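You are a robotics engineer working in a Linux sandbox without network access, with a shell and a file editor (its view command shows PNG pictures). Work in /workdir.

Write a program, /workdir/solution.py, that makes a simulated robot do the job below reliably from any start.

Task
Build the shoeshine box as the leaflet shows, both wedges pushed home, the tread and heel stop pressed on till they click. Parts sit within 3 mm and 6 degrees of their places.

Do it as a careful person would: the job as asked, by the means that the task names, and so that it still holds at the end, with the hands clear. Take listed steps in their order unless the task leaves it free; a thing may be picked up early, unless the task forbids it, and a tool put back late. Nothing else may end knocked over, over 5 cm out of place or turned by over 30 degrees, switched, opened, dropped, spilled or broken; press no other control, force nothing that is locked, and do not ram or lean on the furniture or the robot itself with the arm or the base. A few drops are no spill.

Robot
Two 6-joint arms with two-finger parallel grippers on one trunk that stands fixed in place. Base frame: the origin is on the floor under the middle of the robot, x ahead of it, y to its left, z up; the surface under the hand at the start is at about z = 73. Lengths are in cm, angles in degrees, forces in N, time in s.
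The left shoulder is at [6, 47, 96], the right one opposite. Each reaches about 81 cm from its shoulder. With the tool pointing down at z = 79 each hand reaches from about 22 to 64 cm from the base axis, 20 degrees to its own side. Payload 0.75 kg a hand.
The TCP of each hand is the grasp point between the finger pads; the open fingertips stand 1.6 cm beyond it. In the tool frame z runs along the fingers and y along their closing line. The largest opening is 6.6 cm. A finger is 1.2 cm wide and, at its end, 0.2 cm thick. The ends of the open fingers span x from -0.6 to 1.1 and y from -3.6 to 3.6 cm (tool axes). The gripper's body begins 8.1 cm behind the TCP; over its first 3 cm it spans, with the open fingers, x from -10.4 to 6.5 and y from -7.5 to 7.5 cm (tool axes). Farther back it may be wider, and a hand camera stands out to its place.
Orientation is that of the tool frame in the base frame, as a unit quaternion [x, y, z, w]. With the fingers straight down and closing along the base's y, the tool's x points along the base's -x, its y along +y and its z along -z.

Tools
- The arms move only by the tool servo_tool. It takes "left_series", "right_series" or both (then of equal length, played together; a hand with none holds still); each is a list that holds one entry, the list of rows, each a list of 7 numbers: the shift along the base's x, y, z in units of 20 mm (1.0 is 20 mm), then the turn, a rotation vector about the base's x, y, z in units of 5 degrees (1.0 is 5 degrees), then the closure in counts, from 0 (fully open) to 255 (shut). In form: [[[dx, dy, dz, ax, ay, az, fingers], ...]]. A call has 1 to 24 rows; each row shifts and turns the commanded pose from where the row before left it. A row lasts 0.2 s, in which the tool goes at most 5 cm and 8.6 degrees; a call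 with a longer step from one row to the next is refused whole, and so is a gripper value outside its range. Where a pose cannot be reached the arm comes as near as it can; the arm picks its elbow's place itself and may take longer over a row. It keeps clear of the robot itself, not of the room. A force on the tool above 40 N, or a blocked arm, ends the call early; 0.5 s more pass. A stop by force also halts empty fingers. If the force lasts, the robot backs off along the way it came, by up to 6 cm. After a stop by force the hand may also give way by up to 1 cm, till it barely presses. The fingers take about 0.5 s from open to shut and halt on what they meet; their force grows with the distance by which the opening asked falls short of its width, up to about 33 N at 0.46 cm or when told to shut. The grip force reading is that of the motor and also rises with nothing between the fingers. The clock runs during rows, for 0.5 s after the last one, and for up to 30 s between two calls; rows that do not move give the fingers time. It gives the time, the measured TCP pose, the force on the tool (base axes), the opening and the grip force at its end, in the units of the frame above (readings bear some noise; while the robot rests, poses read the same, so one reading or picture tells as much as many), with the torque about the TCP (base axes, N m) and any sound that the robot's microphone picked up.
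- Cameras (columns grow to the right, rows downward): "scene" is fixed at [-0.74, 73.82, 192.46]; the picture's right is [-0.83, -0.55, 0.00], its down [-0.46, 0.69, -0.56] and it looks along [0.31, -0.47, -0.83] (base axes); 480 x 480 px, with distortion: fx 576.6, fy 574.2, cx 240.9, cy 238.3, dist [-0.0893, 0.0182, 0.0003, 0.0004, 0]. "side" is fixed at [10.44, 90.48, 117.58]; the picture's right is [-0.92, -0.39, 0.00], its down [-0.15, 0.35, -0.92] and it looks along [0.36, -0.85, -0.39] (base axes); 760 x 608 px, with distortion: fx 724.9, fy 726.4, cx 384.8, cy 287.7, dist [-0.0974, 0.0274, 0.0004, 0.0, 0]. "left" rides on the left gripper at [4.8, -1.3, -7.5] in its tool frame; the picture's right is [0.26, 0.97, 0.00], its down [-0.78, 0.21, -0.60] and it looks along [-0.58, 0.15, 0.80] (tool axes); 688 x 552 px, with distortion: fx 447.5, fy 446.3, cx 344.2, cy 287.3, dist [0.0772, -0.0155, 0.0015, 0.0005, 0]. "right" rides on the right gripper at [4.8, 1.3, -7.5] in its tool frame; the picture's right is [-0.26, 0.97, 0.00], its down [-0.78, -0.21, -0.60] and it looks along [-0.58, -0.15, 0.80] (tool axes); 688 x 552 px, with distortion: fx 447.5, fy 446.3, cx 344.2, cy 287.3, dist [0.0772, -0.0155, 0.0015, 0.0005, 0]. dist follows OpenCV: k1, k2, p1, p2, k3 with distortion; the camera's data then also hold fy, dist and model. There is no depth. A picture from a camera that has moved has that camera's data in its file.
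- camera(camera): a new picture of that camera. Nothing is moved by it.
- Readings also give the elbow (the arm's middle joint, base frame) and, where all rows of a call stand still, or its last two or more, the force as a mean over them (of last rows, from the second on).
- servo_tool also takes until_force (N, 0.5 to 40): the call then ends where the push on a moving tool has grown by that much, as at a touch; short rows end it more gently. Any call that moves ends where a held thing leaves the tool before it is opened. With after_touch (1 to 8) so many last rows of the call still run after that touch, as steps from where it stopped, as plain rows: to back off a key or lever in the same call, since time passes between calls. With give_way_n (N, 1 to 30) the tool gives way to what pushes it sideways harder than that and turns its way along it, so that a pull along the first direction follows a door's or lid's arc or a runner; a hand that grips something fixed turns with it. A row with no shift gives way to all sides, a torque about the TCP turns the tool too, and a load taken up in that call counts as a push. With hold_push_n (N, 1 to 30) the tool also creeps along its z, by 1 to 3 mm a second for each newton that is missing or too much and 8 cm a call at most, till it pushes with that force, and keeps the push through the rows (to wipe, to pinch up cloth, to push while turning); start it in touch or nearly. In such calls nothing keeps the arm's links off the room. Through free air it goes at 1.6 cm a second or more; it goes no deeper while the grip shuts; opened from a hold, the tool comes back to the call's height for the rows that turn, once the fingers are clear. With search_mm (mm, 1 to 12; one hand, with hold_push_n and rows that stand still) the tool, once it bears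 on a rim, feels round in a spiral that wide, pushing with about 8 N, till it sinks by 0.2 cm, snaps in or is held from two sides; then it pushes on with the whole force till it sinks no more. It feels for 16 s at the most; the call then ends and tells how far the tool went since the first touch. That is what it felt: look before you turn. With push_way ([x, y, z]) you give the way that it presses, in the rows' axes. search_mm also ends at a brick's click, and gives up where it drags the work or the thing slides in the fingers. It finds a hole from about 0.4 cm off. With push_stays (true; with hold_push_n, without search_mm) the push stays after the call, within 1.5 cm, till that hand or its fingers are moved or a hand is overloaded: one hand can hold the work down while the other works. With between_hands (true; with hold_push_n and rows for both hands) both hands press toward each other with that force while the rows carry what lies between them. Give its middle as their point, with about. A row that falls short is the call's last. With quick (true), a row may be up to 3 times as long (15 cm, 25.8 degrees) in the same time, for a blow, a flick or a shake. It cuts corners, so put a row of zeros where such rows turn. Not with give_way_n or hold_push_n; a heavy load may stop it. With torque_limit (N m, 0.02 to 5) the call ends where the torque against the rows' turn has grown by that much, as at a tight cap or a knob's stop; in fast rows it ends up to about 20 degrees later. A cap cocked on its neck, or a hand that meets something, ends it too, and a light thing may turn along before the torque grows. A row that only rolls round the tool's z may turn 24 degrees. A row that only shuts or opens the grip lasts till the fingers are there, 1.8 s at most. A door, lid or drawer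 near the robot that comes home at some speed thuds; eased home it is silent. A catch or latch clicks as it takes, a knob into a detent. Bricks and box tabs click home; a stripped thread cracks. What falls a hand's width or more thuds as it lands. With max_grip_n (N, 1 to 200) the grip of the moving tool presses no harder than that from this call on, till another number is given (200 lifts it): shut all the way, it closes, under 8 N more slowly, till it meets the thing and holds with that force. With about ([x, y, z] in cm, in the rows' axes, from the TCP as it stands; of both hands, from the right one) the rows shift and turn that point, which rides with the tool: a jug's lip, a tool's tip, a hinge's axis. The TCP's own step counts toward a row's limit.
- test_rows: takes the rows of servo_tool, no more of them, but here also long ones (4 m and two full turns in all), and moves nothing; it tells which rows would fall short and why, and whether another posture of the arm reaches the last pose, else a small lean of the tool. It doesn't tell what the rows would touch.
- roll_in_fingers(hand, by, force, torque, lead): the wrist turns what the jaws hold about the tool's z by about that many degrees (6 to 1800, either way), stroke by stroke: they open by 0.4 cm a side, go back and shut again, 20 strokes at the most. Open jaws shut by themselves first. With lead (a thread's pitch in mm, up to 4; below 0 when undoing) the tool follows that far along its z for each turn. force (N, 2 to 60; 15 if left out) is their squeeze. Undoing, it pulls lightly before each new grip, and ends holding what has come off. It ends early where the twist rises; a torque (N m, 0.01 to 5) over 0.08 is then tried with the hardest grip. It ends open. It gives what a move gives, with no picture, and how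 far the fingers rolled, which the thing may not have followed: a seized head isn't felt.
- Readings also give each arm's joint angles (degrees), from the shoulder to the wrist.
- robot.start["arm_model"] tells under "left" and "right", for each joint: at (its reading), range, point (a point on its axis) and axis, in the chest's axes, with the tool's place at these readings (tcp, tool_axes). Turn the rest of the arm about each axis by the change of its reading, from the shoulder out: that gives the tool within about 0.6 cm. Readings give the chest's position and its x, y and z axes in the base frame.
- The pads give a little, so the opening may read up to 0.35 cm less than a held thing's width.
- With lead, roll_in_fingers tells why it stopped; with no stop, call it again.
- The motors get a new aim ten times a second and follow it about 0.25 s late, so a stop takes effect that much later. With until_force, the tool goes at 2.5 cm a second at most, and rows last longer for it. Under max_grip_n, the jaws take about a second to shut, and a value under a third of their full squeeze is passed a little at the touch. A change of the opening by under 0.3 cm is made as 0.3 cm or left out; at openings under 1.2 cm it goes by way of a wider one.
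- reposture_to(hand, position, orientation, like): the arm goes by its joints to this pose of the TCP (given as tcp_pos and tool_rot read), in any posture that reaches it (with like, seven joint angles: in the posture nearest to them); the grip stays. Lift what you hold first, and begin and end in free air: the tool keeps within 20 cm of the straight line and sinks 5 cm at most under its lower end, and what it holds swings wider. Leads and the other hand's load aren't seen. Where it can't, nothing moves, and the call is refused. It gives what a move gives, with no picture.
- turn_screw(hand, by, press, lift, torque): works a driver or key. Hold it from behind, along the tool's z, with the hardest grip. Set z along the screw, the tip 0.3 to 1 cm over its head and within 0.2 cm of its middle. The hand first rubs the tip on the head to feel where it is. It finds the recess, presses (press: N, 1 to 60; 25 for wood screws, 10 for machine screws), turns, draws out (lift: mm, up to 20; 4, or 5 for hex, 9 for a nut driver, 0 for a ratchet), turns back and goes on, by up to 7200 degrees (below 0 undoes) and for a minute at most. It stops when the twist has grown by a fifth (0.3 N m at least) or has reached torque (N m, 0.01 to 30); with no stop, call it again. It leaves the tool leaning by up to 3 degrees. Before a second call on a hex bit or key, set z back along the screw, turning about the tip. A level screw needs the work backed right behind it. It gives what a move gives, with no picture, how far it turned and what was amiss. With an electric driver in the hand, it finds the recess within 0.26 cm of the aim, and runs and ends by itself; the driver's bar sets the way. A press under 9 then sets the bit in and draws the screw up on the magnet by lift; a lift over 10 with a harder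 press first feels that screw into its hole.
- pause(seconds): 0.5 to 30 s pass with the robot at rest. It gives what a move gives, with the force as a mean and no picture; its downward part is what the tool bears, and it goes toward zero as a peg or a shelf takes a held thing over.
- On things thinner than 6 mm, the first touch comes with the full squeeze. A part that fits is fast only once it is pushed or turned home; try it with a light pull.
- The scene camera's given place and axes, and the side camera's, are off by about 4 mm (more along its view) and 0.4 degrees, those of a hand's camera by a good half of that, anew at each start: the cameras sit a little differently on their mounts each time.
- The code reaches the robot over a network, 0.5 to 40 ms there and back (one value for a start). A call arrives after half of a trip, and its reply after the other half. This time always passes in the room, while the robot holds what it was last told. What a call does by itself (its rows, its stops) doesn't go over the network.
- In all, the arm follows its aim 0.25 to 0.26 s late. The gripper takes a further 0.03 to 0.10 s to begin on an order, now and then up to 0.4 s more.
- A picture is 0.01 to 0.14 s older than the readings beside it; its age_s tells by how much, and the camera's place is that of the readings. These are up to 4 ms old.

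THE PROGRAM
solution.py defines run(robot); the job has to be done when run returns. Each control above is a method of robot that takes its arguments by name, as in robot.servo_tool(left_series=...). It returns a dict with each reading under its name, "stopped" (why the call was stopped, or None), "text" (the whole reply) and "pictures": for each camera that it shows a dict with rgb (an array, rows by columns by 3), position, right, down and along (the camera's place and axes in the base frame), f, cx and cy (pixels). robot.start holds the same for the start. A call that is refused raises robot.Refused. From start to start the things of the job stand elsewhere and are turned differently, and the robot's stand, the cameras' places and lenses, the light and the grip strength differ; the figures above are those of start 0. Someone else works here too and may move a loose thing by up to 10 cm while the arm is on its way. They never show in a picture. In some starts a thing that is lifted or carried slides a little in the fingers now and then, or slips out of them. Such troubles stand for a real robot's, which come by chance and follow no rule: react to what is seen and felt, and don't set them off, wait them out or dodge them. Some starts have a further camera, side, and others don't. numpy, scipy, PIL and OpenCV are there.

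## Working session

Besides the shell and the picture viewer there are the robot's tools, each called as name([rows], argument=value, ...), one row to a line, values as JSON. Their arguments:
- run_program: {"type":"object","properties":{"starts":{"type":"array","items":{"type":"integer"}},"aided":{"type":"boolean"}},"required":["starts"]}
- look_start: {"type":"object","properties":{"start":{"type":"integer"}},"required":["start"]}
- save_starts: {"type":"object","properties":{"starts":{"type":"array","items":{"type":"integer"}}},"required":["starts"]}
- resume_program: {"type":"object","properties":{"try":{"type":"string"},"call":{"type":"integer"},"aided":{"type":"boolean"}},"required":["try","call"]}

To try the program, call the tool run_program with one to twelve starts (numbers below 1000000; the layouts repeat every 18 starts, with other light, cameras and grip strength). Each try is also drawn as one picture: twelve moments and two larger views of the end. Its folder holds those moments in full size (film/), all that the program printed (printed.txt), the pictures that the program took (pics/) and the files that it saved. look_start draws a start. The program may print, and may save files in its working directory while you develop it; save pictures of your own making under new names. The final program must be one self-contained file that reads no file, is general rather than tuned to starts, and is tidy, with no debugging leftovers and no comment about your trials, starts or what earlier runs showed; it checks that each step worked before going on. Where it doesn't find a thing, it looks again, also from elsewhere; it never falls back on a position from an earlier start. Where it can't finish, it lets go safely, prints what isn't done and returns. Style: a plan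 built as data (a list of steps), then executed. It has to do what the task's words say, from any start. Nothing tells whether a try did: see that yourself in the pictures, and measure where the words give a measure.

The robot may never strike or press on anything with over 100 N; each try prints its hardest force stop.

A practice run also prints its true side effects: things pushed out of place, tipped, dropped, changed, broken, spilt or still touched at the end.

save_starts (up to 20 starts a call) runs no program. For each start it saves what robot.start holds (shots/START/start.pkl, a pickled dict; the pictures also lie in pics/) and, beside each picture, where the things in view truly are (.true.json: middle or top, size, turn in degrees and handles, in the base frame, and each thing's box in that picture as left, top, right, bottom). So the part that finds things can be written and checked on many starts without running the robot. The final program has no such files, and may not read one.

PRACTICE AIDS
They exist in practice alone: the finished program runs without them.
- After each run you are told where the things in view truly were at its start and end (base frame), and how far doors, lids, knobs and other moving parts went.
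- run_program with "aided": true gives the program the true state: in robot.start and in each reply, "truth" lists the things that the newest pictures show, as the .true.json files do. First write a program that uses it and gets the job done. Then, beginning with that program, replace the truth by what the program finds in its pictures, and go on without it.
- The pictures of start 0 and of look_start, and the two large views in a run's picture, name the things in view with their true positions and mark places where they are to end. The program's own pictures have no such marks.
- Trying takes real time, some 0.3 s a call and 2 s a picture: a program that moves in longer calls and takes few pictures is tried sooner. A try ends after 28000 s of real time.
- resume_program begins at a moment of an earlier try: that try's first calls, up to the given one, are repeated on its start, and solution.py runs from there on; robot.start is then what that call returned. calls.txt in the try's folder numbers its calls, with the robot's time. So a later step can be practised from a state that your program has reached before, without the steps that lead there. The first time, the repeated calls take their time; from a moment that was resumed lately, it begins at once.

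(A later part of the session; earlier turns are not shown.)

```bash
cd /workdir && cat > /tmp/t3.py <<'E'
import sys; sys.argv=['x','[]']
exec(open('/tmp/dry.py').read())
ims=[]
for k in range(18):
    shop=Dry(k); plot(shop,k); ims.append(cv2.imread(f'/tmp/dry{k}.png'))
    print(k,'edge %.1f'%shop.scene.surroundings.edge,' '.join('%s(%.0f,%.0f,%.0f)'%(t.kind.name[:3],*t.middle[:2],heading(t.pose)) for t in shop.scene.of(RACK,TRAY,FLOOR,BRIDGE,FOOTREST,WEDGE)))
sheet(ims,4,0.66)
E
python /tmp/t3.py; cat /tmp/det2.out
```

```text
0 edge 19.4 rac(42,36,-91) flo(48,10,-82) bri(25,4,87) fit(44,-27,-87) foo(24,-24,-89) wed(33,-9,112) wed(30,-36,101)
1 edge 24.2 rac(44,34,-82) flo(51,4,80) bri(35,-0,87) fit(51,-31,-90) foo(30,-36,78) wed(28,-8,-123) wed(41,-17,106)
2 edge 19.7 rac(44,29,-90) flo(51,3,-4) bri(30,-5,-97) fit(47,-41,-90) foo(28,-42,-89) wed(45,-12,80) wed(45,-27,-36)
3 edge 29.6 rac(56,26,-100) flo(57,-2,-91) bri(35,-7,-91) fit(57,-41,-90) foo(36,-52,-89) wed(44,-37,139) wed(51,-23,-61)
4 edge 19.1 rac(39,40,-87) flo(49,4,96) bri(26,4,-89) fit(41,-24,-84) foo(24,-26,-93) wed(35,9,-138) wed(44,-41,-126)
5 edge 24.2 rac(54,36,-107) flo(49,3,71) bri(31,1,88) fit(52,-30,-89) foo(31,-30,-84) wed(39,-30,-66) wed(39,-39,119)
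6 edge 19.4 rac(48,32,-96) flo(50,1,-84) bri(29,1,102) fit(43,-37,-88) foo(27,-36,-88) wed(38,-17,84) wed(21,-36,-87)
7 edge 19.7 rac(40,30,-106) flo(46,-1,80) bri(28,-4,94) fit(47,-35,-89) foo(24,-35,90) wed(31,-37,73) wed(33,-46,-44)
8 edge 24.5 rac(47,27,-90) flo(58,7,-11) bri(35,-9,98) fit(52,-43,-94) foo(33,-41,-68) wed(50,-22,-125) wed(45,-28,162)
9 edge 19.4 rac(44,41,-86) flo(48,9,78) bri(25,6,92) fit(50,-27,-81) foo(28,-29,-90) wed(35,-26,74) wed(35,-35,-120)
10 edge 24.5 rac(49,30,-105) flo(49,2,90) bri(30,-2,95) fit(52,-31,-85) foo(30,-30,-95) wed(55,-17,-15) wed(39,-19,-84)
11 edge 19.7 rac(48,32,-77) flo(55,5,7) bri(26,-3,97) fit(47,-36,-89) foo(27,-38,-90) wed(59,-15,-129) wed(36,-29,97)
12 edge 19.4 rac(47,26,-93) flo(51,-4,-95) bri(31,-6,98) fit(47,-41,-86) foo(28,-43,64) wed(39,-24,67) wed(50,-57,-58)
13 edge 29.6 rac(49,41,-95) flo(61,13,-93) bri(43,5,-83) fit(56,-26,-90) foo(40,-29,115) wed(35,-15,8) wed(49,-41,-76)
14 edge 17.6 rac(35,40,-95) flo(48,15,-0) bri(24,4,87) fit(44,-28,-89) foo(21,-26,-97) wed(46,-1,85) wed(30,-36,29)
15 edge 19.7 rac(51,39,-82) flo(50,8,90) bri(25,-1,91) fit(47,-26,-89) foo(26,-29,-94) wed(36,-5,93) wed(34,-38,-154)
16 edge 19.1 rac(46,28,-100) flo(43,-7,94) bri(28,-8,88) fit(48,-38,-87) foo(26,-36,-94) wed(23,-18,-83) wed(32,-45,-96)
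17 edge 19.4 rac(38,36,-94) flo(45,9,-77) bri(26,-1,92) fit(46,-31,-90) foo(27,-31,-90) wed(44,-10,5) wed(33,-12,-104)
```

View /tmp/a.png

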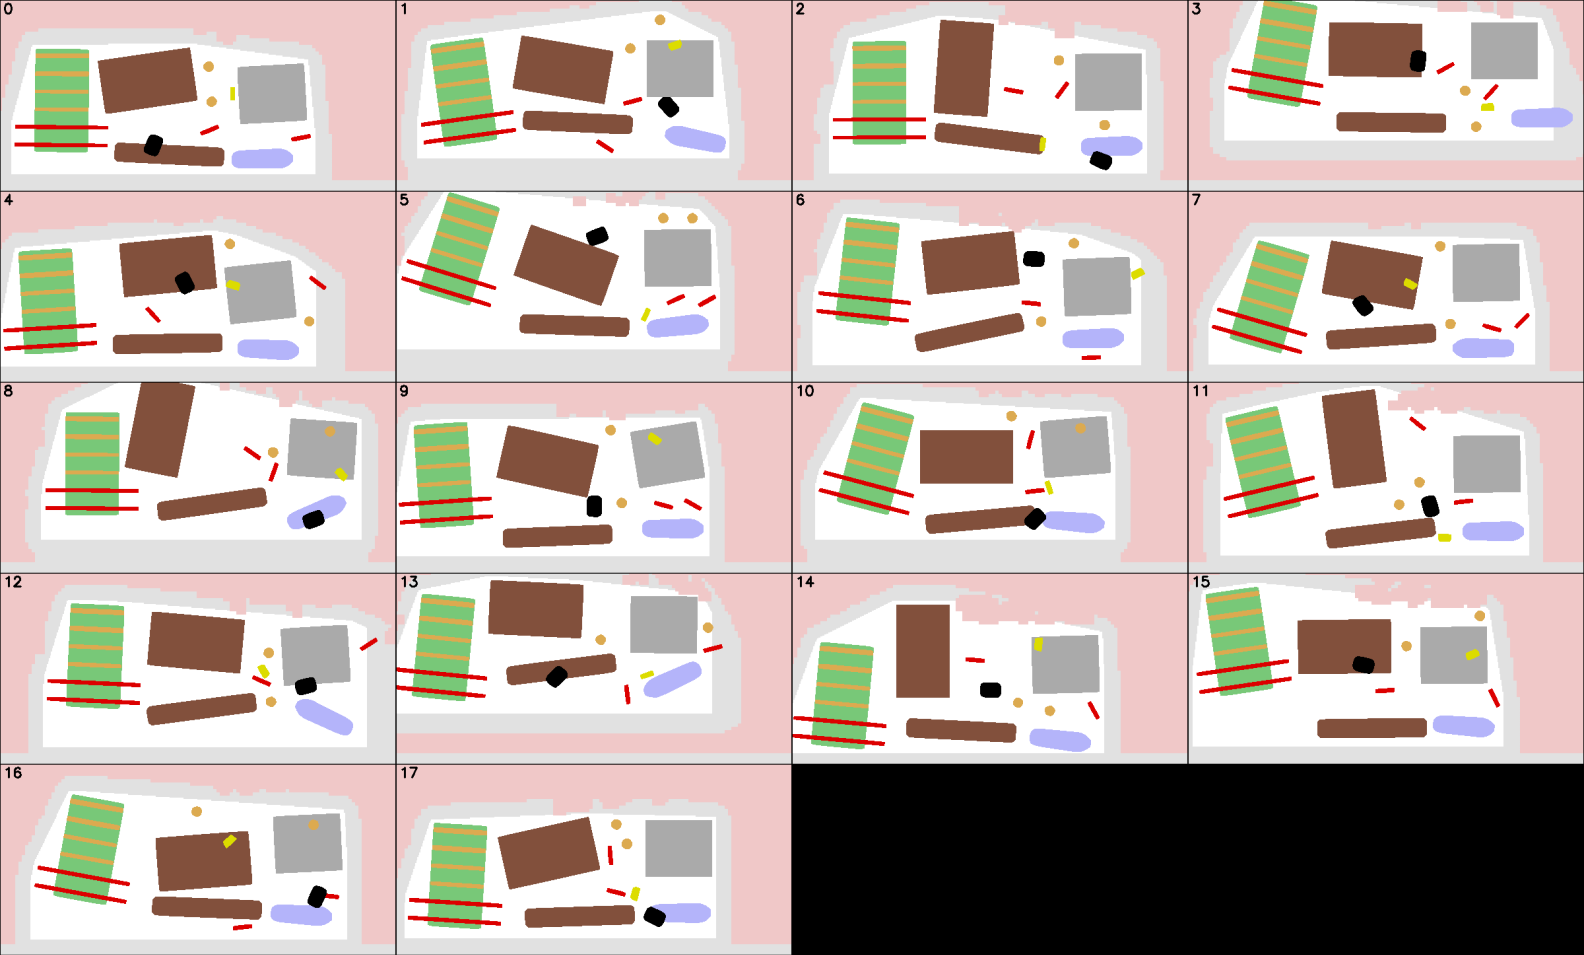

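```bash
cd /workdir; cat /tmp/det2.out; ps aux | grep det2 | head -3; python - <<'E'
s=open('/tmp/dry.py').read()
s=s.replace("for k in eval(sys.argv[1]):\n    shop=Dry(k);","""def scatter(shop,seed):
    r=np.random.default_rng(seed); S=shop.scene; small=shop.loose(*SMALL_KINDS); S.things=S.but(*small); inside=table_plan([],S.surroundings.top)
    racked_=S.of(RACK,SIDE,END,DIVIDER)
    for body in [racked_]+[[t] for t in S.of(FLOOR,BRIDGE,TRAY,FOOTREST)]:
        m=body[-1].middle*(1,1,0)
        for _ in range(30):
            M=frame(place=m+np.r_[r.uniform(-2.5,2.5,2),0])@at(yaw=r.uniform(-8,8))@frame(place=-m); new=moved(body,M); P=np.vstack([t.skin for t in new])
            if table_plan(S.but(*body))(P).min()>0.6 and P[:,0].min()>S.surroundings.edge+0.8 and S.surroundings.distance(P).min()>0.5:
                for t,n in zip(body,new): t.pose=n.pose
                break
    for t in small:
        while True:
            pose=at(r.uniform(S.surroundings.edge+2,63),r.uniform(-52,10),0,r.uniform(0,360))@t.kind.resting(turn(X,90*(t.kind is HEEL))); t.pose=pose
            if inside(t.skin).min()<0 or S.surroundings.distance(t.skin).min()<0.5 or np.linalg.norm(t.middle[:2]-(6,-47))>66: continue
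            under=[o for o in S.things if table_plan([o])(t.skin).min()<0.7]
            if not under and t.kind is not TREAD: break
            if t.kind is TREAD and not under and r.random()<.3: break
            if len(under)==1 and t.kind is not WEDGE and under[0].kind in (FLOOR,TRAY,BRIDGE,FOOTREST) and (t.kind is not PILLAR or under[0].kind is TRAY) and table_plan(under)(t.middle)<-2 and r.random()<.5:
                t.pose=shifted(pose,under[0].kind.prisms[0].high*Z)
                if gap_between([t],under)>-0.1: break
        S.things.append(t)
for k in eval(sys.argv[1]):
    shop=Dry(k%18)
    if k>=18: scatter(shop,k)
    plot(shop,str(k)+'s');""")
open('/tmp/dry.py','w').write(s)
E
cp /tmp/dry.py dev/dry.py; cp /tmp/det2.py dev/det2.py; cp /tmp/ed.py dev/ed.py; timeout 560 python /tmp/dry.py "range(18,24)"; cat /tmp/det2.out
```

```text
agent     9467  0.0  0.0   7696  3224 ?        S    21:56   0:00 timeout 1500 python /tmp/det2.py range(0,18)
agent     9548  0.0  0.0   4320  2672 ?        S    21:57   0:00 grep det2
18 t422 site [41.  2.] 91, 10, (inf|2), L:pill 0, (inf|2), L:pill 0, (inf|2), L:pill 0, (inf|2), L:pill 0, (inf|2), L:pill 0, (inf|2), L:pill 0, (inf|2), L:pill 0, (inf|2), L:pill 0, (inf|2), L:pill 0, (inf|2), L:pill 0, (inf|2), L:pill 0, (inf|2), L:pill 0, (inf|2), L:pill 0, (inf|2), L:pill 0, (inf|2), L:pill 0, (inf|2), L:pill 0, FAIL the floor does not get to its site
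0 17 t 50 [('tread', 0.13, 20.34)] []
1 17 t 59 [('heel stop', 0.44, 127.79), ('tread', 0.49, 24.39)] []
2 17 t 69 [('heel stop', 0.91, 98.05), ('tread', 0.69, 24.67)] []
3 17 t 68 [('heel stop', 0.24, 179.54)] []
4 17 t 97 [('heel stop', 0.88, 90.34)] []
5 17 t 66 [('side board', 0.95, 0.86), ('divider', 0.94, 0.74), ('end board', 0.95, 0.78), ('end board', 1.0, 0.69)] []
6 17 t 49 [('heel stop', 0.42, 94.25)] []
7 17 t 104 [('fittings board', 0.97, 0.82), ('wedge', 0.93, 0.66), ('pillar', 0.95, 7.18), ('heel stop', 0.71, 129.73), ('tread', 0.59, 30.07)] []
```

```bash
cd /workdir && cat > /tmp/t3.py <<'E'
import sys; sys.argv=['x','[]']
exec(open('/tmp/dry.py').read().replace('shop=Dry(k); T,','shop=Dry(k%18); T,'))
shop=failed(18); floor=shop.loose(FLOOR)[0]
way=choose_site(shop,3); print(OUT, in_the_way(shop,[]))
for name,th in (('all',shop.scene.but(floor)),('no bridge',shop.scene.but(floor,*shop.loose(BRIDGE))),('no small',shop.scene.but(floor,*shop.loose(*SMALL_KINDS)))):
    print(name,best_drag(shop,floor,way,th)[::3])
sheet([cv2.imread('/tmp/dry18s.png'),cv2.imread('/tmp/dry18.png')],2,1)
E
python /tmp/t3.py
```

```text
['site [41.  2.] 91', '9'] Thing(kind=<__main__.Kind object at 0x7fe891d88290>, pose=array([[-0.8 , -0.6 ,  0.  , 37.53],
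       [ 0.6 , -0.8 ,  0.  ,  2.58],
       [ 0.  ,  0.  ,  1.  , 73.  ],
       [ 0.  ,  0.  ,  0.  ,  1.  ]]), seat=None, home=False)
all (np.float64(0.0), np.int64(13))
no bridge (np.float64(0.0), np.int64(13))
no small (np.float64(0.0), np.int64(13))
```

View /tmp/a.png

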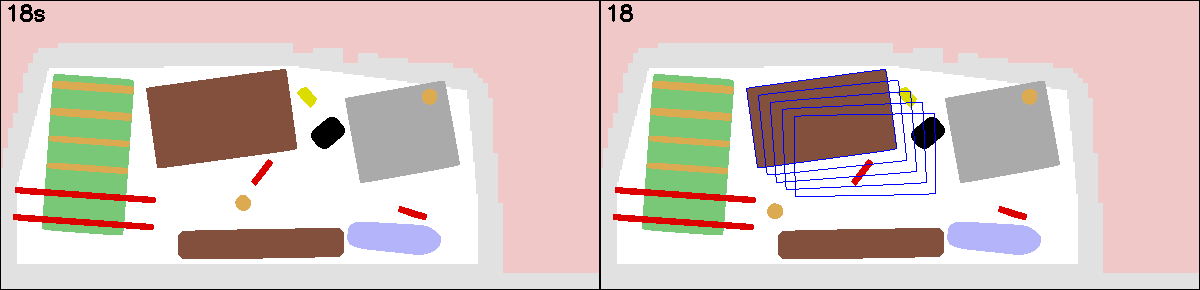

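```bash
cd /workdir && cat > /tmp/e.py <<'E'
exec(open('/tmp/ed.py').read())
block('55','''    now = min(taking_cost(shop, part, shop.scene.but(part)), 30)
    for gone in''','''def draw_rack_out''','''    now, alone = (min(taking_cost(shop, part, shop.scene.but(part, *gone)), 30) for gone in ([], near))
    if alone > now - 1:
        return None
    without = [taking_cost(shop, part, shop.scene.but(part, other)) for other in near]
    return near[np.argmin(without)] if min(without) < now - 1 else max(
        near, key=lambda other: taking_cost(shop, part, shop.scene.but(part, *near) + [other]))


def loosen(shop, part, waiting=()):
    """Makes one move that helps the hands to get at a part: takes a neighbour away, or rakes the part out."""
    neighbour = hindrance(shop, part, waiting)
    suffices = neighbour and neighbour.kind.reach <= part.kind.reach and taking_cost(shop, part, []) < AWKWARD
    push = None if suffices else best_rake(shop, part)
    if push and not push[-1]:
        rake(shop, part, *push[:-1])
        shop.inspect(part, 5)
    elif push or neighbour:
        move_aside(shop, push[-1][0] if push else neighbour, (*waiting, part))
    else:
        raise Trouble(f"no hand gets at the {part.kind.name}")


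''')
sub('55','EASY_ENOUGH = 16','AWKWARD, EASY_ENOUGH = 8, 16')
sub('60','taking_cost(shop, bridge, []) > 8:','taking_cost(shop, bridge, []) > AWKWARD:')
sub('55','def best_stop(shop, part, pose, shifts, then):','def best_stop(shop, part, pose, shifts, then, waiting):')
sub('55','''    Returns the whole cost, the transfer to that place, and the place.
    """
    kind, (places, cramped) = part.kind, free_places(shop, part)
''','''    It is kept away from the waiting parts. Returns the whole cost, the transfer to that place, and the place.
    """
    kind, (places, cramped) = part.kind, free_places(shop, part)
    if waiting and len(places):
        cramped = cramped + 2 * np.maximum(6 - table_plan(waiting)(carry(places, kind.hull)).min(1), 0)
''')
sub('55','then or shop.scene.but(part))','then or shop.scene.but(part), waiting)')
sub('60','def best_drag(shop, floor, way, things):','def best_drag(shop, way, things):')
sub('60','best_drag(shop, floor, way, ','best_drag(shop, way, ',0)
sub('20','    miss, suits = evidence.match(evidence.moved(x), 1.5)\n','    suits = evidence.match(evidence.moved(x), 1.5)[1]\n')
sub('50','        before = [group.things[0].pose for group in groups]\n        fit(views, groups','        note("", before := [group.things[0].pose for group in groups]) if 0 else (before := [group.things[0].pose for group in groups])\n        fit(views, groups')
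sub('50','note("", before := [group.things[0].pose for group in groups]) if 0 else (before := [group.things[0].pose for group in groups])','note() if not (before := [group.things[0].pose for group in groups]) else None')
sub('70','''        except Trouble as trouble:
            print(f"{step.name}: {trouble}")
            note(traceback.format_exc(-4))
            failures[step.name], last = failures[step.name] + 1, trouble
''','''        except (Trouble, ValueError, IndexError, cv2.error) as trouble:
            print(f"{step.name}: {trouble}")
            note(traceback.format_exc(-4))
            failures[step.name], last = failures[step.name] + 1, trouble
''')
sub('70','shop.take_stock(last.missing)','shop.take_stock(getattr(last, "missing", None))')
E
python /tmp/e.py; python dev/final.py; cat /tmp/det2.out; timeout 560 python /tmp/dry.py "range(18,24)"; cat /tmp/det2.out | tail -n +9
```

```text
unused attr missing
141823 bytes 2832 lines; over 120: 48 over 130: 8
0 17 t 50 [('tread', 0.13, 20.34)] []
1 17 t 59 [('heel stop', 0.44, 127.79), ('tread', 0.49, 24.39)] []
2 17 t 69 [('heel stop', 0.91, 98.05), ('tread', 0.69, 24.67)] []
3 17 t 68 [('heel stop', 0.24, 179.54)] []
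4 17 t 97 [('heel stop', 0.88, 90.34)] []
5 17 t 66 [('side board', 0.95, 0.86), ('divider', 0.94, 0.74), ('end board', 0.95, 0.78), ('end board', 1.0, 0.69)] []
6 17 t 49 [('heel stop', 0.42, 94.25)] []
7 17 t 104 [('fittings board', 0.97, 0.82), ('wedge', 0.93, 0.66), ('pillar', 0.95, 7.18), ('heel stop', 0.71, 129.73), ('tread', 0.59, 30.07)] []
18 t78 site [41.  2.] 91, 10, (inf|2), R:pill 1, RAKE brid top, (inf|10), L:wedg 4, (inf|18), R:heel 11, (inf|5), R:trea 1, drag l 0/13, ||, L:end  5, L:end  0, L:side 1, L:side 1, L:divi 2, L:divi 1, L:brid 3, L:wedg 4, R:wedg 4, R:pill 1, R:pill 0, (inf|inf), RAKE foot, R:foot 3, R:trea 5, R:heel 5
19 t145 site [41.  2.] 91, 10, (inf|0), L:pill 0, (inf|48), L:heel 5, (inf|inf), RAKE brid top, (inf|5), R:brid 2, drag l 0/13, ||, L:end  3, L:end  0, L:side 1, L:side 0, L:divi 2, L:divi 1, L:brid 4, (inf|inf), RAKE wedg, (inf|inf), RAKE wedg, (inf|inf), RAKE wedg, (inf|12), R:wedg 8, L:wedg 4, R:wedg 4, L:pill 0, R:pill 0, R:foot 6, R:trea 5, (inf|14), L:heel 5, L:heel 8
20 t70 site [42.  0.] 91, 13, (inf|44), R:wedg 4, (inf|2), L:pill 0, (inf|8), R:heel 3, drag l 1/13, ||, L:end  5, L:end  0, L:side 2, L:side 0, L:divi 3, L:divi 1, L:brid 5, (inf|12), R:wedg 9, L:wedg 4, R:wedg 3, L:pill 0, R:pill 0, R:foot 4, R:trea 4, R:heel 5
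21 t62 site [46.4 -1. ] 91, 45, (inf|44), R:wedg 4, (inf|2), L:pill 1, (inf|12), L:heel 3, (inf|8), R:trea 3, (inf|5), R:brid 1, drag r 1/13, ||, L:end  11, L:end  3, L:side 10, L:side 1, L:divi 8, L:divi 3, R:brid 3, (inf|8), R:wedg 4, L:wedg 4, R:wedg 3, L:pill 1, R:pill 0, R:foot 3, R:trea 5, L:heel 9
22 t62 site [42.  3.] 91, 10, (inf|7), L:wedg 4, (inf|2), R:pill 0, (inf|8), R:heel 2, drag l 0/13, ||, L:end  5, L:end  0, L:side 1, L:side 3, L:divi 2, L:divi 1, L:brid 2, L:wedg 3, (inf|13), R:wedg 9, R:wedg 4, R:pill 2, R:pill 0, (inf|inf), RAKE foot top, R:foot 3, R:trea 8, R:heel 5
23 t38 site [45.  2.] 91, 10, drag r 0/13, ||, L:end  7, L:end  0, L:side 3, L:side 0, L:divi 3, L:divi 1, (inf|7), R:heel 1, L:brid 6, (inf|10), R:wedg 7, L:wedg 3, (inf|14), R:wedg 10, R:wedg 3, R:pill 3, R:pill 2, R:foot 4, R:trea 6, R:heel 5
8 17 t 123 [('heel stop', 0.47, 114.72)] []
9 17 t 76 [('heel stop', 0.05, 177.39)] []
10 17 t 78 [('tread', 0.2, 11.04)] []
11 17 t 50 [('heel stop', 0.49, 178.86)] []
12 17 t 67 [('heel stop', 0.5, 173.29), ('tread', 0.95, 144.77)] []
13 17 t 77 [('tread', 0.17, 22.2)] []
14 17 t 43 [('heel stop', 0.85, 179.5)] []
```

```bash
cd /workdir; (python /tmp/dry.py "range(24,36)" > /tmp/d0.txt 2>&1 &) ; sleep 100; tail -3 /tmp/det2.out; (python /tmp/dry.py "range(36,48)" > /tmp/d1.txt 2>&1 &) ; sleep 470; cat /tmp/d0.txt /tmp/d1.txt | cut -c1-520
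```

```text
13 17 t 77 [('tread', 0.17, 22.2)] []
14 17 t 43 [('heel stop', 0.85, 179.5)] []
15 17 t 56 [('heel stop', 0.8, 165.95)] []
24 t38 site [42.  2.] 91, 7, (inf|5), R:heel 0, drag l 0/13, ||, L:end  4, L:end  0, L:side 2, L:side 0, L:divi 2, L:divi 1, L:brid 1, (inf|7), R:wedg 4, L:wedg 4, R:wedg 4, R:pill 2, R:pill 0, R:foot 3, R:trea 9, R:heel 5
25 t44 site [41. -1.] 96, 8, drag r 0/13, ||, (21|9), L:end  2, L:end  3, L:end  0, L:side 2, L:side 1, L:divi 5, L:divi 1, R:brid 6, (inf|11), R:wedg 7, L:wedg 4, R:wedg 4, R:pill 1, R:pill 0, (inf|inf), RAKE foot, R:foot 6, R:trea 4, (inf|7), R:heel 3, R:heel 5
26 t100 site [41.3 -3. ] 91, 25, (inf|8), L:wedg 4, (inf|1), R:pill 0, (inf|11), R:heel 5, (inf|6), R:brid 1, drag r 5/13, ||, L:end  6, L:end  1, L:side 3, L:side 0, L:divi 7, L:divi 1, R:brid 2, L:wedg 4, R:wedg 3, R:pill 1, R:pill 0, R:foot 4, R:trea 7, R:heel 5
27 t51 site [41.  2.] 91, 7, (inf|15), R:wedg 4, site [41.  3.] 91, 6, (inf|2), R:pill 0, drag l 0/13, ||, L:end  4, L:end  0, L:side 1, L:side 1, L:divi 1, L:divi 1, L:brid 3, L:wedg 8, R:wedg 3, R:pill 2, R:pill 0, R:foot 3, R:trea 8, (inf|5), R:heel 0, R:heel 5
28 t57 site [41.3  4. ] 91, 9, (inf|6), R:heel 1, site [41.3  2. ] 91, 9, (inf|4), L:brid 1, drag r 0/13, ||, L:end  3, L:end  0, L:side 1, L:side 0, L:divi 2, L:divi 1, L:brid 1, (inf|7), R:wedg 4, L:wedg 4, R:wedg 3, R:pill 1, R:pill 0, R:foot 3, R:trea 5, R:heel 7
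29 t61 site [43.  0.] 96, 15, (inf|18), R:wedg 12, (inf|7), R:heel 0, drag r 4/13, site [43. -0.] 96, 5, ||, L:end  4, L:end  0, L:side 2, L:side 0, L:divi 5, L:divi 1, L:brid 4, L:wedg 3, (inf|7), R:wedg 4, R:wedg 3, R:pill 1, R:pill 0, (inf|12), R:trea 7, (inf|inf), RAKE foot, R:foot 3, R:trea 5, R:heel 5
30 t90 site [41. -2.] 91, 15, (inf|1), L:pill 0, (inf|7), R:heel 1, (inf|4), R:trea 1, (inf|5), R:brid 1, drag r 0/13, ||, L:end  6, L:end  0, L:side 2, L:side 0, L:divi 5, L:divi 1, R:brid 1, R:wedg 16, R:wedg 4, L:pill 0, R:pill 0, R:foot 7, R:trea 4, R:heel 5
31 t55 site [46.4  7. ] 91, 34, (inf|7), L:wedg 4, (inf|4), L:pill 2, site [46.4  6. ] 91, 33, (inf|7), L:brid 2, drag l 15/11, site [46.9  6.2] 88, 13, ||, L:end  4, L:end  0, L:side 3, L:side 0, L:divi 1, L:divi 1, L:brid 4, L:wedg 4, R:wedg 4, L:pill 0, R:pill 3, R:foot 5, (inf|6), R:trea 0, L:trea 3, R:heel 5
36 t89 site [41.  5.] 91, 11, (inf|13), R:wedg 4, site [41.  2.] 91, 10, (inf|3), R:pill 1, (inf|7), R:trea 2, drag r 3/13, ||, L:end  4, L:end  0, L:side 1, L:side 1, L:divi 2, L:divi 1, L:brid 3, (inf|13), R:wedg 10, L:wedg 4, R:wedg 3, R:pill 2, R:pill 0, (inf|inf), RAKE foot, R:foot 3, R:trea 5, R:heel 5
37 t40 site [41.  4.] 91, 10, (inf|8), L:wedg 4, (inf|11), R:trea 0, (inf|4), R:brid 2, site [41.  2.] 91, 5, drag l 0/13, ||, L:end  3, L:end  0, L:side 1, L:side 0, L:divi 2, L:divi 1, L:brid 4, L:wedg 4, R:wedg 4, R:pill 1, R:pill 0, R:foot 7, R:trea 5, R:heel 5
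38 t97 site [41.  2.] 91, 14, (inf|45), R:wedg 5, (inf|1), R:pill 1, (inf|2), R:pill 0, (inf|4), R:brid 2, drag l 0/13, ||, L:end  3, L:end  0, L:side 1, L:side 0, L:divi 2, L:divi 1, L:brid 2, (inf|7), R:wedg 4, L:wedg 4, R:wedg 4, R:pill 1, R:pill 0, R:foot 4, R:trea 5, R:heel 5
39 t52 site [46.4  0. ] 91, 32, (inf|2), R:pill 0, (inf|11), R:heel 6, (inf|7), R:trea 1, (inf|6), R:brid 1, drag r 1/13, ||, L:end  11, L:end  1, L:side 8, L:side 0, L:divi 6, L:divi 3, R:brid 2, (inf|14), R:wedg 10, L:wedg 4, R:wedg 3, R:pill 2, R:pill 0, R:foot 4, R:trea 6, R:heel 5
40 t87 site [41.  5.] 91, 10, RAKE brid, (inf|0), L:pill 0, (inf|7), R:heel 1, (inf|7), R:trea 1, drag l 0/13, ||, L:end  2, L:end  0, L:side 1, L:side 1, L:divi 1, L:divi 1, L:brid 2, (inf|10), R:wedg 6, L:wedg 3, R:wedg 4, L:pill 0, R:pill 1, (inf|inf), RAKE foot, R:foot 3, R:trea 6, R:heel 5
41 t49 site [43.  7.] 91, 11, (inf|9), L:trea 4, drag l 0/13, ||, L:end  2, L:end  1, L:side 1, L:side 0, L:divi 1, L:divi 1, (inf|inf), RAKE brid top, L:brid 3, (inf|8), R:wedg 4, L:wedg 3, R:wedg 4, R:pill 3, R:pill 1, R:foot 4, L:trea 3, R:heel 5
```

```bash
cd /workdir && sleep 270; tail -2 /tmp/det2.out; tail -q -n 4 /tmp/d0.txt /tmp/d1.txt | cut -c1-420; grep -c FAIL /tmp/d0.txt /tmp/d1.txt; pkill -f dry.py; bash dev/b.sh "PATIENCE=3"; df -h /workdir | tail -1
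```

```text
16 17 t 107 [('wedge', 37.36, 173.15), ('heel stop', 0.23, 177.02), ('tread', 0.17, 33.04)] []
17 17 t 58 [('heel stop', 0.4, 179.57), ('tread', 0.31, 14.95)] []
32 t93 site [41.  5.] 86, 13, RAKE brid, site [41.  3.] 86, 17, (inf|49), R:wedg 9, (inf|2), L:pill 0, drag l 9/9, site [42.  2.] 91, 7, drag l 0/13, ||, L:end  6, L:end  0, L:side 2, L:side 3, L:divi 2, L:divi 1, (inf|6), L:trea 0, L:brid 3, (inf|inf), FAIL no hand gets at the wedge
33 t59 site [41.  2.] 91, 8, (inf|4), R:pill 0, (inf|3), R:pill 0, drag l 0/13, ||, L:end  2, L:end  0, L:side 1, L:side 0, L:divi 2, L:divi 1, L:brid 1, (inf|9), R:wedg 5, L:wedg 4, R:wedg 5, R:pill 1, R:pill 0, R:foot 3, R:trea 6, R:heel 6
34 t33 site [42.  2.] 96, 8, (inf|8), R:heel 3, drag r 0/13, ||, L:end  5, L:end  0, L:side 1, L:side 0, L:divi 2, L:divi 1, R:brid 6, (inf|8), R:wedg 5, L:wedg 4, R:wedg 4, R:pill 1, R:pill 0, (inf|inf), RAKE foot, R:foot 3, L:trea 12, R:heel 5
35 t77 site [41.  4.] 91, 6, (inf|3), R:pill 0, drag l 0/13, ||, L:end  3, L:end  0, L:side 1, L:side 2, L:divi 1, L:divi 1, R:brid 6, (inf|7), R:wedg 4, L:wedg 3, R:wedg 4, R:pill 2, R:pill 3, R:foot 3, R:trea 7, (inf|13), R:heel 8, R:heel 5
43 t41 site [42.  0.] 91, 8, (inf|50), R:wedg 9, site [42. -1.] 91, 7, drag r 0/13, ||, (inf|9), L:end  0, R:end  2, L:end  0, L:side 2, L:side 1, L:divi 4, L:divi 1, R:brid 7, (inf|13), R:wedg 9, L:wedg 4, R:wedg 3, L:pill 0, R:pill 0, (inf|inf), RAKE foot, R:foot 6, R:trea 5, R:heel 5
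44 t54 site [41.3 -3. ] 96, 23, (inf|12), L:wedg 6, (inf|8), R:heel 3, (inf|7), R:trea 1, (inf|4), R:brid 1, drag l 2/13, ||, L:end  5, L:end  0, L:side 2, L:side 0, (inf|9), L:divi 0, R:divi 6, L:divi 1, R:brid 3, L:wedg 4, (inf|8), R:wedg 5, R:wedg 3, R:pill 1, R:pill 0, R:foot 3, R:trea 4, R:heel 5
45 t55 site [41.  2.] 91, 7, (inf|7), R:wedg 4, (inf|15), R:heel 9, drag l 0/13, ||, L:end  4, L:end  0, L:side 1, L:side 0, L:divi 2, L:divi 1, R:brid 4, (inf|13), L:wedg 9, L:wedg 3, R:wedg 4, R:pill 1, R:pill 0, (inf|5), R:trea 0, R:foot 3, R:trea 5, R:heel 5
46 t53 site [42.3  2. ] 91, 10, (inf|2), R:pill 0, (inf|5), R:trea 0, drag r 0/13, ||, L:end  4, L:end  0, L:side 2, L:side 0, L:divi 2, L:divi 1, (inf|inf), RAKE brid top, L:brid 4, (inf|12), R:wedg 8, L:wedg 3, R:wedg 3, R:pill 2, R:pill 0, R:foot 3, R:trea 5, R:heel 7
/tmp/d0.txt:1
/tmp/d1.txt:0
/dev/vda        252G   11G   71G  13% /
```

```bash
cd /workdir && cat > /tmp/t4.py <<'E'
exec(open('/workdir/dev/lab.py').read())
s=16
cal={h:Linkage(h) for h in SIDES}; V,truth=load(srun(s),cal); T=true_things(truth)
shop=object.__new__(Workshop); shop.scene=Scene(); shop.rig=types.SimpleNamespace(calibration=cal)
shop.understand(V)
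for t in T:
    if t.kind in SMALL_KINDS: print(t.truth['name'],t.truth['centre'],t.truth['yaw'],t.truth['tilt'])
pickle.dump(([(t.kind.name,t.pose) for t in shop.scene.things],[l.fault for l in cal.values()],shop.white),open('/tmp/s16.pkl','wb'))
ims=[]
for v in V:
    if v.shows(np.array([(32,-45,74.)]))[0]: ims.append(crop(v,v.rgb[...,::-1].copy(),(32,-45,74),110)[::-1,::-1].copy())
sheet([cv2.imread('/tmp/dry32s.png'),cv2.imread('/tmp/dry32.png')],2,1,'/tmp/b.png'); sheet(ims[:10],5,1.08)
a,b=cv2.imread('/tmp/a.png'),cv2.imread('/tmp/b.png'); sheet([a,b],1)
E
python /tmp/t4.py
```

```text
   0    found side board [0.84] [32.73 30.51 77.36] [-0.  0.  1.]
   0    found floor [0.82] [42.51 -6.68 73.84] [0. 0. 1.]
   0    found bridge [0.9] [28.37 -7.66 73.6 ] [ 0. -0.  1.]
   0    found fittings board [0.75] [ 47.91 -38.13  74.1 ] [-0.  0.  1.]
   0    found footrest [0.8] [ 26.31 -36.17  73.6 ] [0. 0. 1.]
   0    found wedge [0.91] [ 22.57 -18.49  73.76] [ 0. -0.  1.]
   0    found wedge [0.72] [ 67.57 -33.89  74.22] [ 0.09 -0.53  0.84]
   0    found pillar [0.63] [57.55 -4.59 75.76] [-0.  0.  1.]
   0    found pillar [0.61] [ 53.53 -40.01  76.14] [-0. -0.  1.]
   0    found heel stop [0.64] [ 48.76 -14.53  75.33] [-0.  1. -0.]
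   0    found tread [0.83] [ 31.73 -41.18  74.1 ] [-0.04  0.54  0.84]
red wedge [22.7, -18.5, 73.8] 96.0 0
pillar [57.7, -4.9, 75.8] -9.0 0
red wedge [31.9, -45.0, 73.8] 84.0 1
pillar [53.5, -40.3, 76.1] -88.0 0
brass heel stop [48.9, -14.7, 75.4] 39.0 90
rubber tread [31.8, -41.3, 74.2] -25.0 31
```

View /tmp/a.png

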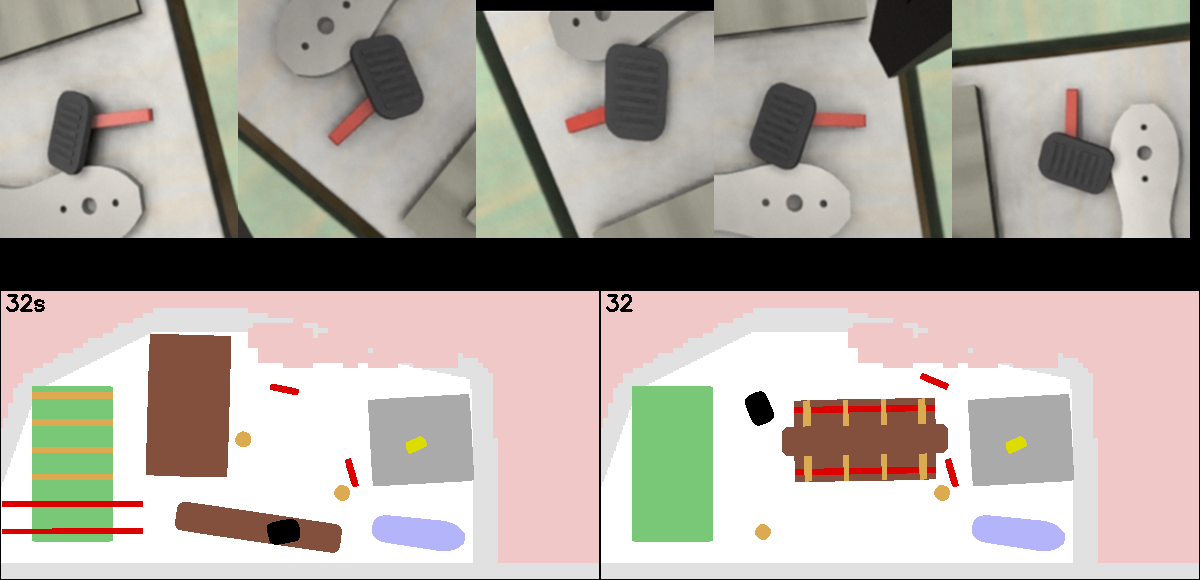

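```bash
cd /workdir && cat > /tmp/e.py <<'E'
exec(open('/tmp/ed.py').read())
sub('50','SMALL_KINDS = (WEDGE, PILLAR, HEEL, TREAD)','SMALL_KINDS = (TREAD, PILLAR, WEDGE, HEEL)')
sub('25','if not options or (tries and most > 0.64):','if not options or most > (0.64 if tries > 2 or kind.reach > 5 else 0.78):')
sub('55','AWKWARD, EASY_ENOUGH = 8, 16','AWKWARD, EASY_ENOUGH, DETOUR, HOPELESS = 8, 16, 25, 45')
sub('55','(pose, shifts, then)), 40))','(pose, shifts, then)), DETOUR + 5))')
sub('55','''            second = best_transfer(shop, Thing(kind, places[k]), pose, shifts, then)
            best = min(best, (cramped[k] + first.cost + min(second.cost, 40), first, places[k]), key=lambda b: b[0])
''','''            there = Thing(kind, places[k])
            second = best_transfer(shop, there, pose, shifts, then).cost
            if second > DETOUR:
                second = min(second, DETOUR + taking_cost(shop, there, then), HOPELESS)
            best = min(best, (cramped[k] + first.cost + second, first, places[k]), key=lambda option: option[0])
''')
sub('55','''    for _ in range(7):
        direct = Transfer() if then''','''    for moves in range(7):
        direct = Transfer() if then''')
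sub('55','''        if then:
            return None
''','''        if then and (cost < HOPELESS or moves > 1):
            return None
''')
E
python /tmp/e.py; (python /tmp/dry.py "[32,19,38,43,20]" > /tmp/d0.txt 2>&1 &) ; python /tmp/det2.py "[16,12,7,1,2]"; sleep 20; cut -c1-450 /tmp/d0.txt
```

```text
16 17 t 94 [('tread', 0.17, 33.04), ('heel stop', 0.23, 177.02)] []
12 17 t 72 [('tread', 0.95, 144.77), ('heel stop', 0.5, 173.29)] []
7 17 t 122 [('fittings board', 0.97, 0.82), ('tread', 0.59, 30.07), ('pillar', 0.95, 7.18), ('wedge', 0.93, 0.66), ('heel stop', 0.71, 129.73)] []
1 17 t 67 [('tread', 0.49, 24.39), ('heel stop', 0.44, 127.79)] []
2 17 t 67 [('tread', 0.69, 24.67), ('heel stop', 0.91, 98.05)] []
32 t87 site [41.  5.] 86, 13, RAKE brid, site [41.  3.] 86, 17, (inf|37), R:wedg 9, (inf|2), L:pill 0, drag l 9/9, site [42.  2.] 91, 7, drag l 0/13, ||, L:end  6, L:end  0, L:side 2, L:side 3, L:divi 2, L:divi 1, (inf|6), L:trea 0, L:brid 3, (inf|inf), FAIL no hand gets at the wedge
19 t143 site [41.  2.] 91, 10, (inf|0), L:pill 0, (inf|35), L:heel 5, (inf|inf), RAKE brid top, (inf|5), R:brid 2, drag l 0/13, ||, L:end  3, L:end  0, L:side 1, L:side 0, L:divi 2, L:divi 1, L:brid 4, (inf|inf), RAKE wedg, (inf|inf), RAKE wedg, (inf|inf), RAKE wedg, (inf|12), R:wedg 8, L:wedg 4, R:wedg 4, L:pill 0, R:pill 0, R:foot 6, R:trea 5, (inf|14), L:heel 5, L:heel 8
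38 t95 site [41.  2.] 91, 14, (inf|30), R:wedg 5, (inf|1), R:pill 1, (inf|2), R:pill 0, (inf|4), R:brid 2, drag l 0/13, ||, L:end  3, L:end  0, L:side 1, L:side 0, L:divi 2, L:divi 1, L:brid 2, (inf|7), R:wedg 4, L:wedg 4, R:wedg 4, R:pill 1, R:pill 0, R:foot 4, R:trea 5, R:heel 5
43 t44 site [42. -1.] 91, 7, drag r 1/13, ||, (inf|6), L:end  0, R:end  0, L:end  0, L:side 2, L:side 1, L:divi 4, L:divi 1, R:brid 7, (inf|7), R:wedg 4, L:wedg 4, R:wedg 4, R:pill 2, R:pill 0, (inf|inf), RAKE foot, R:foot 6, R:trea 5, R:heel 5
20 t69 site [42.  0.] 91, 13, (inf|29), R:wedg 4, (inf|2), L:pill 0, (inf|8), R:heel 3, drag l 1/13, ||, L:end  5, L:end  0, L:side 2, L:side 0, L:divi 3, L:divi 1, L:brid 5, (inf|12), R:wedg 9, L:wedg 4, R:wedg 4, L:pill 0, R:pill 0, R:foot 4, R:trea 4, R:heel 5
```

```bash
cd /workdir && cat > /tmp/t3.py <<'E'
import sys; sys.argv=['x','[]']
exec(open('/tmp/dry.py').read().replace('shop=Dry(k); T,','shop=Dry(k%18); T,'))
shop=failed(32)
for w in shop.loose(WEDGE):
    print(w.middle,heading(w.pose),taking_cost(shop,w,shop.scene.but(w)),taking_cost(shop,w,shop.box),taking_cost(shop,w,[]),taking_cost(shop,w,shop.scene.but(w,*shop.box)),hindrance(shop,w,()),len(best_rake(shop,w)))
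E
python /tmp/t3.py
```

```text
[ 35.46 -15.33  73.78] 16.77756265076845 2.333960927377188 1.7999999999999656 0.0 1.3109472685011494 None 5
[ 53.73 -11.86  73.78] -112.95151048182655 3.566414428704159 3.501409324454928 2.840952090616504 2.840952090616504 None 0
```

```bash
cd /workdir && cat > /tmp/t3.py <<'E'
import sys; sys.argv=['x','[]']
exec(open('/tmp/dry.py').read().replace('shop=Dry(k); T,','shop=Dry(k%18); T,'))
shop=failed(32); w=shop.loose(WEDGE)[1]
for arm in shop.arms:
    c=transfer_costs(shop,arm,WEDGE,w.pose,[LIFT*Z],shop.scene.things)[0]
    print(arm.side,[(round(c[g],1),GRASPS[WEDGE][g].width,(w.pose@GRASPS[WEDGE][g].pose)[:3,2]) for g in np.flatnonzero(np.isfinite(c))])
places,cr=free_places(shop,w); print(len(places))
r=rough_costs(shop,WEDGE,places,(w.pose,[LIFT*Z],shop.scene.things)); print(np.isfinite(r).sum(),np.sort(r)[:10])
for k in np.argsort(r+cr)[:8]: print(places[k][:3,3],heading(places[k]),r[k],cr[k],best_transfer(shop,w,places[k],[3*Z]).cost)
pose,shifts=approach(WEDGE,target(shop,WEDGE,SEATS[WEDGE][0]))
print(best_stop(shop,w,pose,shifts,shop.scene.but(w),())[0])
w=shop.loose(WEDGE)[0]; print(best_stop(shop,w,pose,shifts,shop.scene.but(w),())[0])
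E
python /tmp/t3.py
```

```text
left []
right [(np.float64(3.6), 1.0, array([ 0.24,  0.56, -0.79])), (np.float64(4.8), 1.0, array([ 0.28,  0.65, -0.71]))]
423
101 [4.45 4.45 4.45 4.45 4.45 4.45 4.45 4.45 4.45 4.45]
[25.7  -7.84 73.  ] 180.0 4.445320678704158 0.0 inf
[ 23.02 -12.14  73.  ] 0.0 4.445320678704158 0.0 inf
[ 23.78 -10.44  73.  ] -175.31312029677252 4.445320678704158 0.0 inf
[23.21 -4.49 73.  ] -172.79090740632677 4.445320678704158 0.0 inf
[25.86 -4.85 73.  ] 180.0 4.445320678704158 0.0 inf
[ 23.34 -12.22  73.  ] 123.50178016268659 4.45357260282912 0.0 inf
[25.75 -1.46 73.  ] 180.0 4.457142693166348 0.0 inf
[ 23.07 -14.    73.  ] 180.0 4.445320678704158 0.11999989300966263 inf
inf
17.320659950237527
```

```bash
cd /workdir && cat > /tmp/e.py <<'E'
exec(open('/tmp/ed.py').read())
sub('55','''    for _ in range(min(len(places), 24)):
        k = rough.argmin()
        if not rough[k] < best[0] - 1:
''','''    for tries in range(min(len(places), 100)):
        k = rough.argmin()
        if not rough[k] < best[0] - 1 or (tries > 24 and best[1]):
''')
sub('55','''        rough += 3 * (np.abs(places - places[k])[:, :3].max((1, 2)) < 1.2)
''','''        unlike = np.abs(places - places[k])[:, :3].max((1, 2))
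        rough += 3 * (unlike < 1.2) + (unlike < 5) * (not first.arm)
''')
E
python /tmp/e.py; bash /tmp/dryall.sh "[32,48,49,50]" "[51,52,53,54,55]" | cut -c1-480; bash dev/b.sh "PATIENCE=3"
```

```text
32 t125 site [41.  5.] 86, 13, RAKE brid, site [41.  3.] 86, 17, (inf|34), R:wedg 8, (inf|2), L:pill 0, drag l 9/9, site [42.  2.] 91, 7, drag l 0/13, ||, L:end  6, L:end  0, L:side 2, L:side 3, L:divi 2, L:divi 1, (inf|6), L:trea 0, L:brid 3, (inf|35), R:wedg 10, (inf|13), R:wedg 9, L:wedg 4, R:wedg 5, L:pill 0, R:pill 1, (inf|inf), RAKE foot, R:foot 3, L:trea 3, (inf|13), R:heel 8, R:heel 5
48 t71 site [41. -3.] 86, 16, (inf|5), R:trea 1, site [41. -3.] 91, 14, (inf|6), R:brid 1, drag r 0/13, ||, L:end  6, L:end  0, L:side 3, L:side 0, L:divi 7, L:divi 1, R:brid 4, (inf|7), R:wedg 4, L:wedg 4, (inf|32), R:wedg 28, R:wedg 4, R:pill 1, R:pill 0, (inf|9), R:foot 5, R:foot 3, R:trea 4, (inf|13), R:heel 8, R:heel 5
49 t91 site [46.4  3. ] 91, 25, (inf|14), L:wedg 10, (inf|1), L:pill 0, (inf|inf), RAKE heel, (inf|15), R:heel 10, (inf|27), L:brid 2, drag l 3/13, ||, (inf|8), L:end  0, L:end  4, L:end  0, L:side 3, L:side 0, L:divi 3, L:divi 1, (inf|6), L:brid 2, L:brid 2, L:wedg 3, R:wedg 4, L:pill 0, R:pill 1, R:foot 4, R:trea 8, R:heel 5
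50 t103 site [41.  3.] 91, 10, RAKE brid top, site [49.  6.] 86, 43, (inf|2), R:pill 0, (inf|8), L:trea 1, (inf|4), L:brid 1, site [45.  8.] 86, 18, (inf|3), L:pill 1, drag l 0/13, (inf|17), L:wedg 14, drag l 0/13, ||, L:end  4, L:end  0, L:side 2, L:side 9, L:divi 1, L:divi 1, L:brid 4, L:wedg 3, R:wedg 4, L:pill 0, R:pill 0, (inf|inf), RAKE foot, R:foot 3, L:trea 3, R:heel 6
51 t77 site [41.  2.] 91, 7, RAKE brid, (inf|1), L:pill 0, drag l 1/13, ||, L:end  3, L:end  0, L:side 1, L:side 0, L:divi 2, L:divi 1, (inf|8), R:heel 0, L:brid 3, (inf|7), R:wedg 4, L:wedg 3, (inf|24), R:wedg 21, R:wedg 3, L:pill 0, R:pill 0, (inf|5), R:trea 0, R:foot 3, R:trea 5, R:heel 5
52 t58 site [41.  0.] 91, 7, (inf|4), R:trea 0, (inf|1), L:pill 0, (inf|16), R:wedg 10, drag r 0/13, ||, L:end  5, L:end  0, L:side 2, L:side 0, L:divi 3, L:divi 1, L:brid 4, L:wedg 3, R:wedg 4, L:pill 0, R:pill 2, R:foot 3, R:trea 4, R:heel 5
53 t33 site [41.  2.] 91, 6, (inf|16), R:trea 11, drag l 0/13, ||, L:end  4, L:end  0, L:side 1, L:side 1, L:divi 2, L:divi 1, L:brid 1, (inf|15), R:wedg 10, L:wedg 5, R:wedg 4, R:pill 1, R:pill 0, (inf|inf), RAKE foot, R:foot 3, R:trea 5, R:heel 5
54 t60 site [41.  2.] 91, 9, (inf|11), L:wedg 5, (inf|2), R:pill 1, (inf|5), R:trea 0, drag l 0/13, ||, L:end  5, L:end  0, L:side 1, L:side 2, L:divi 2, L:divi 1, L:brid 5, L:wedg 3, R:wedg 4, R:pill 1, R:pill 1, R:foot 5, R:trea 5, R:heel 5
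55 t74 site [41.  2.] 91, 8, (inf|8), L:wedg 5, (inf|6), R:heel 0, (inf|6), L:brid 2, site [42.  2.] 91, 5, drag l 0/13, ||, L:end  4, L:end  0, L:side 2, L:side 0, L:divi 2, L:divi 1, L:brid 3, L:wedg 4, (inf|12), R:wedg 6, R:wedg 4, R:pill 2, R:pill 0, (inf|5), R:trea 0, R:foot 5, R:trea 5, R:heel 5
```

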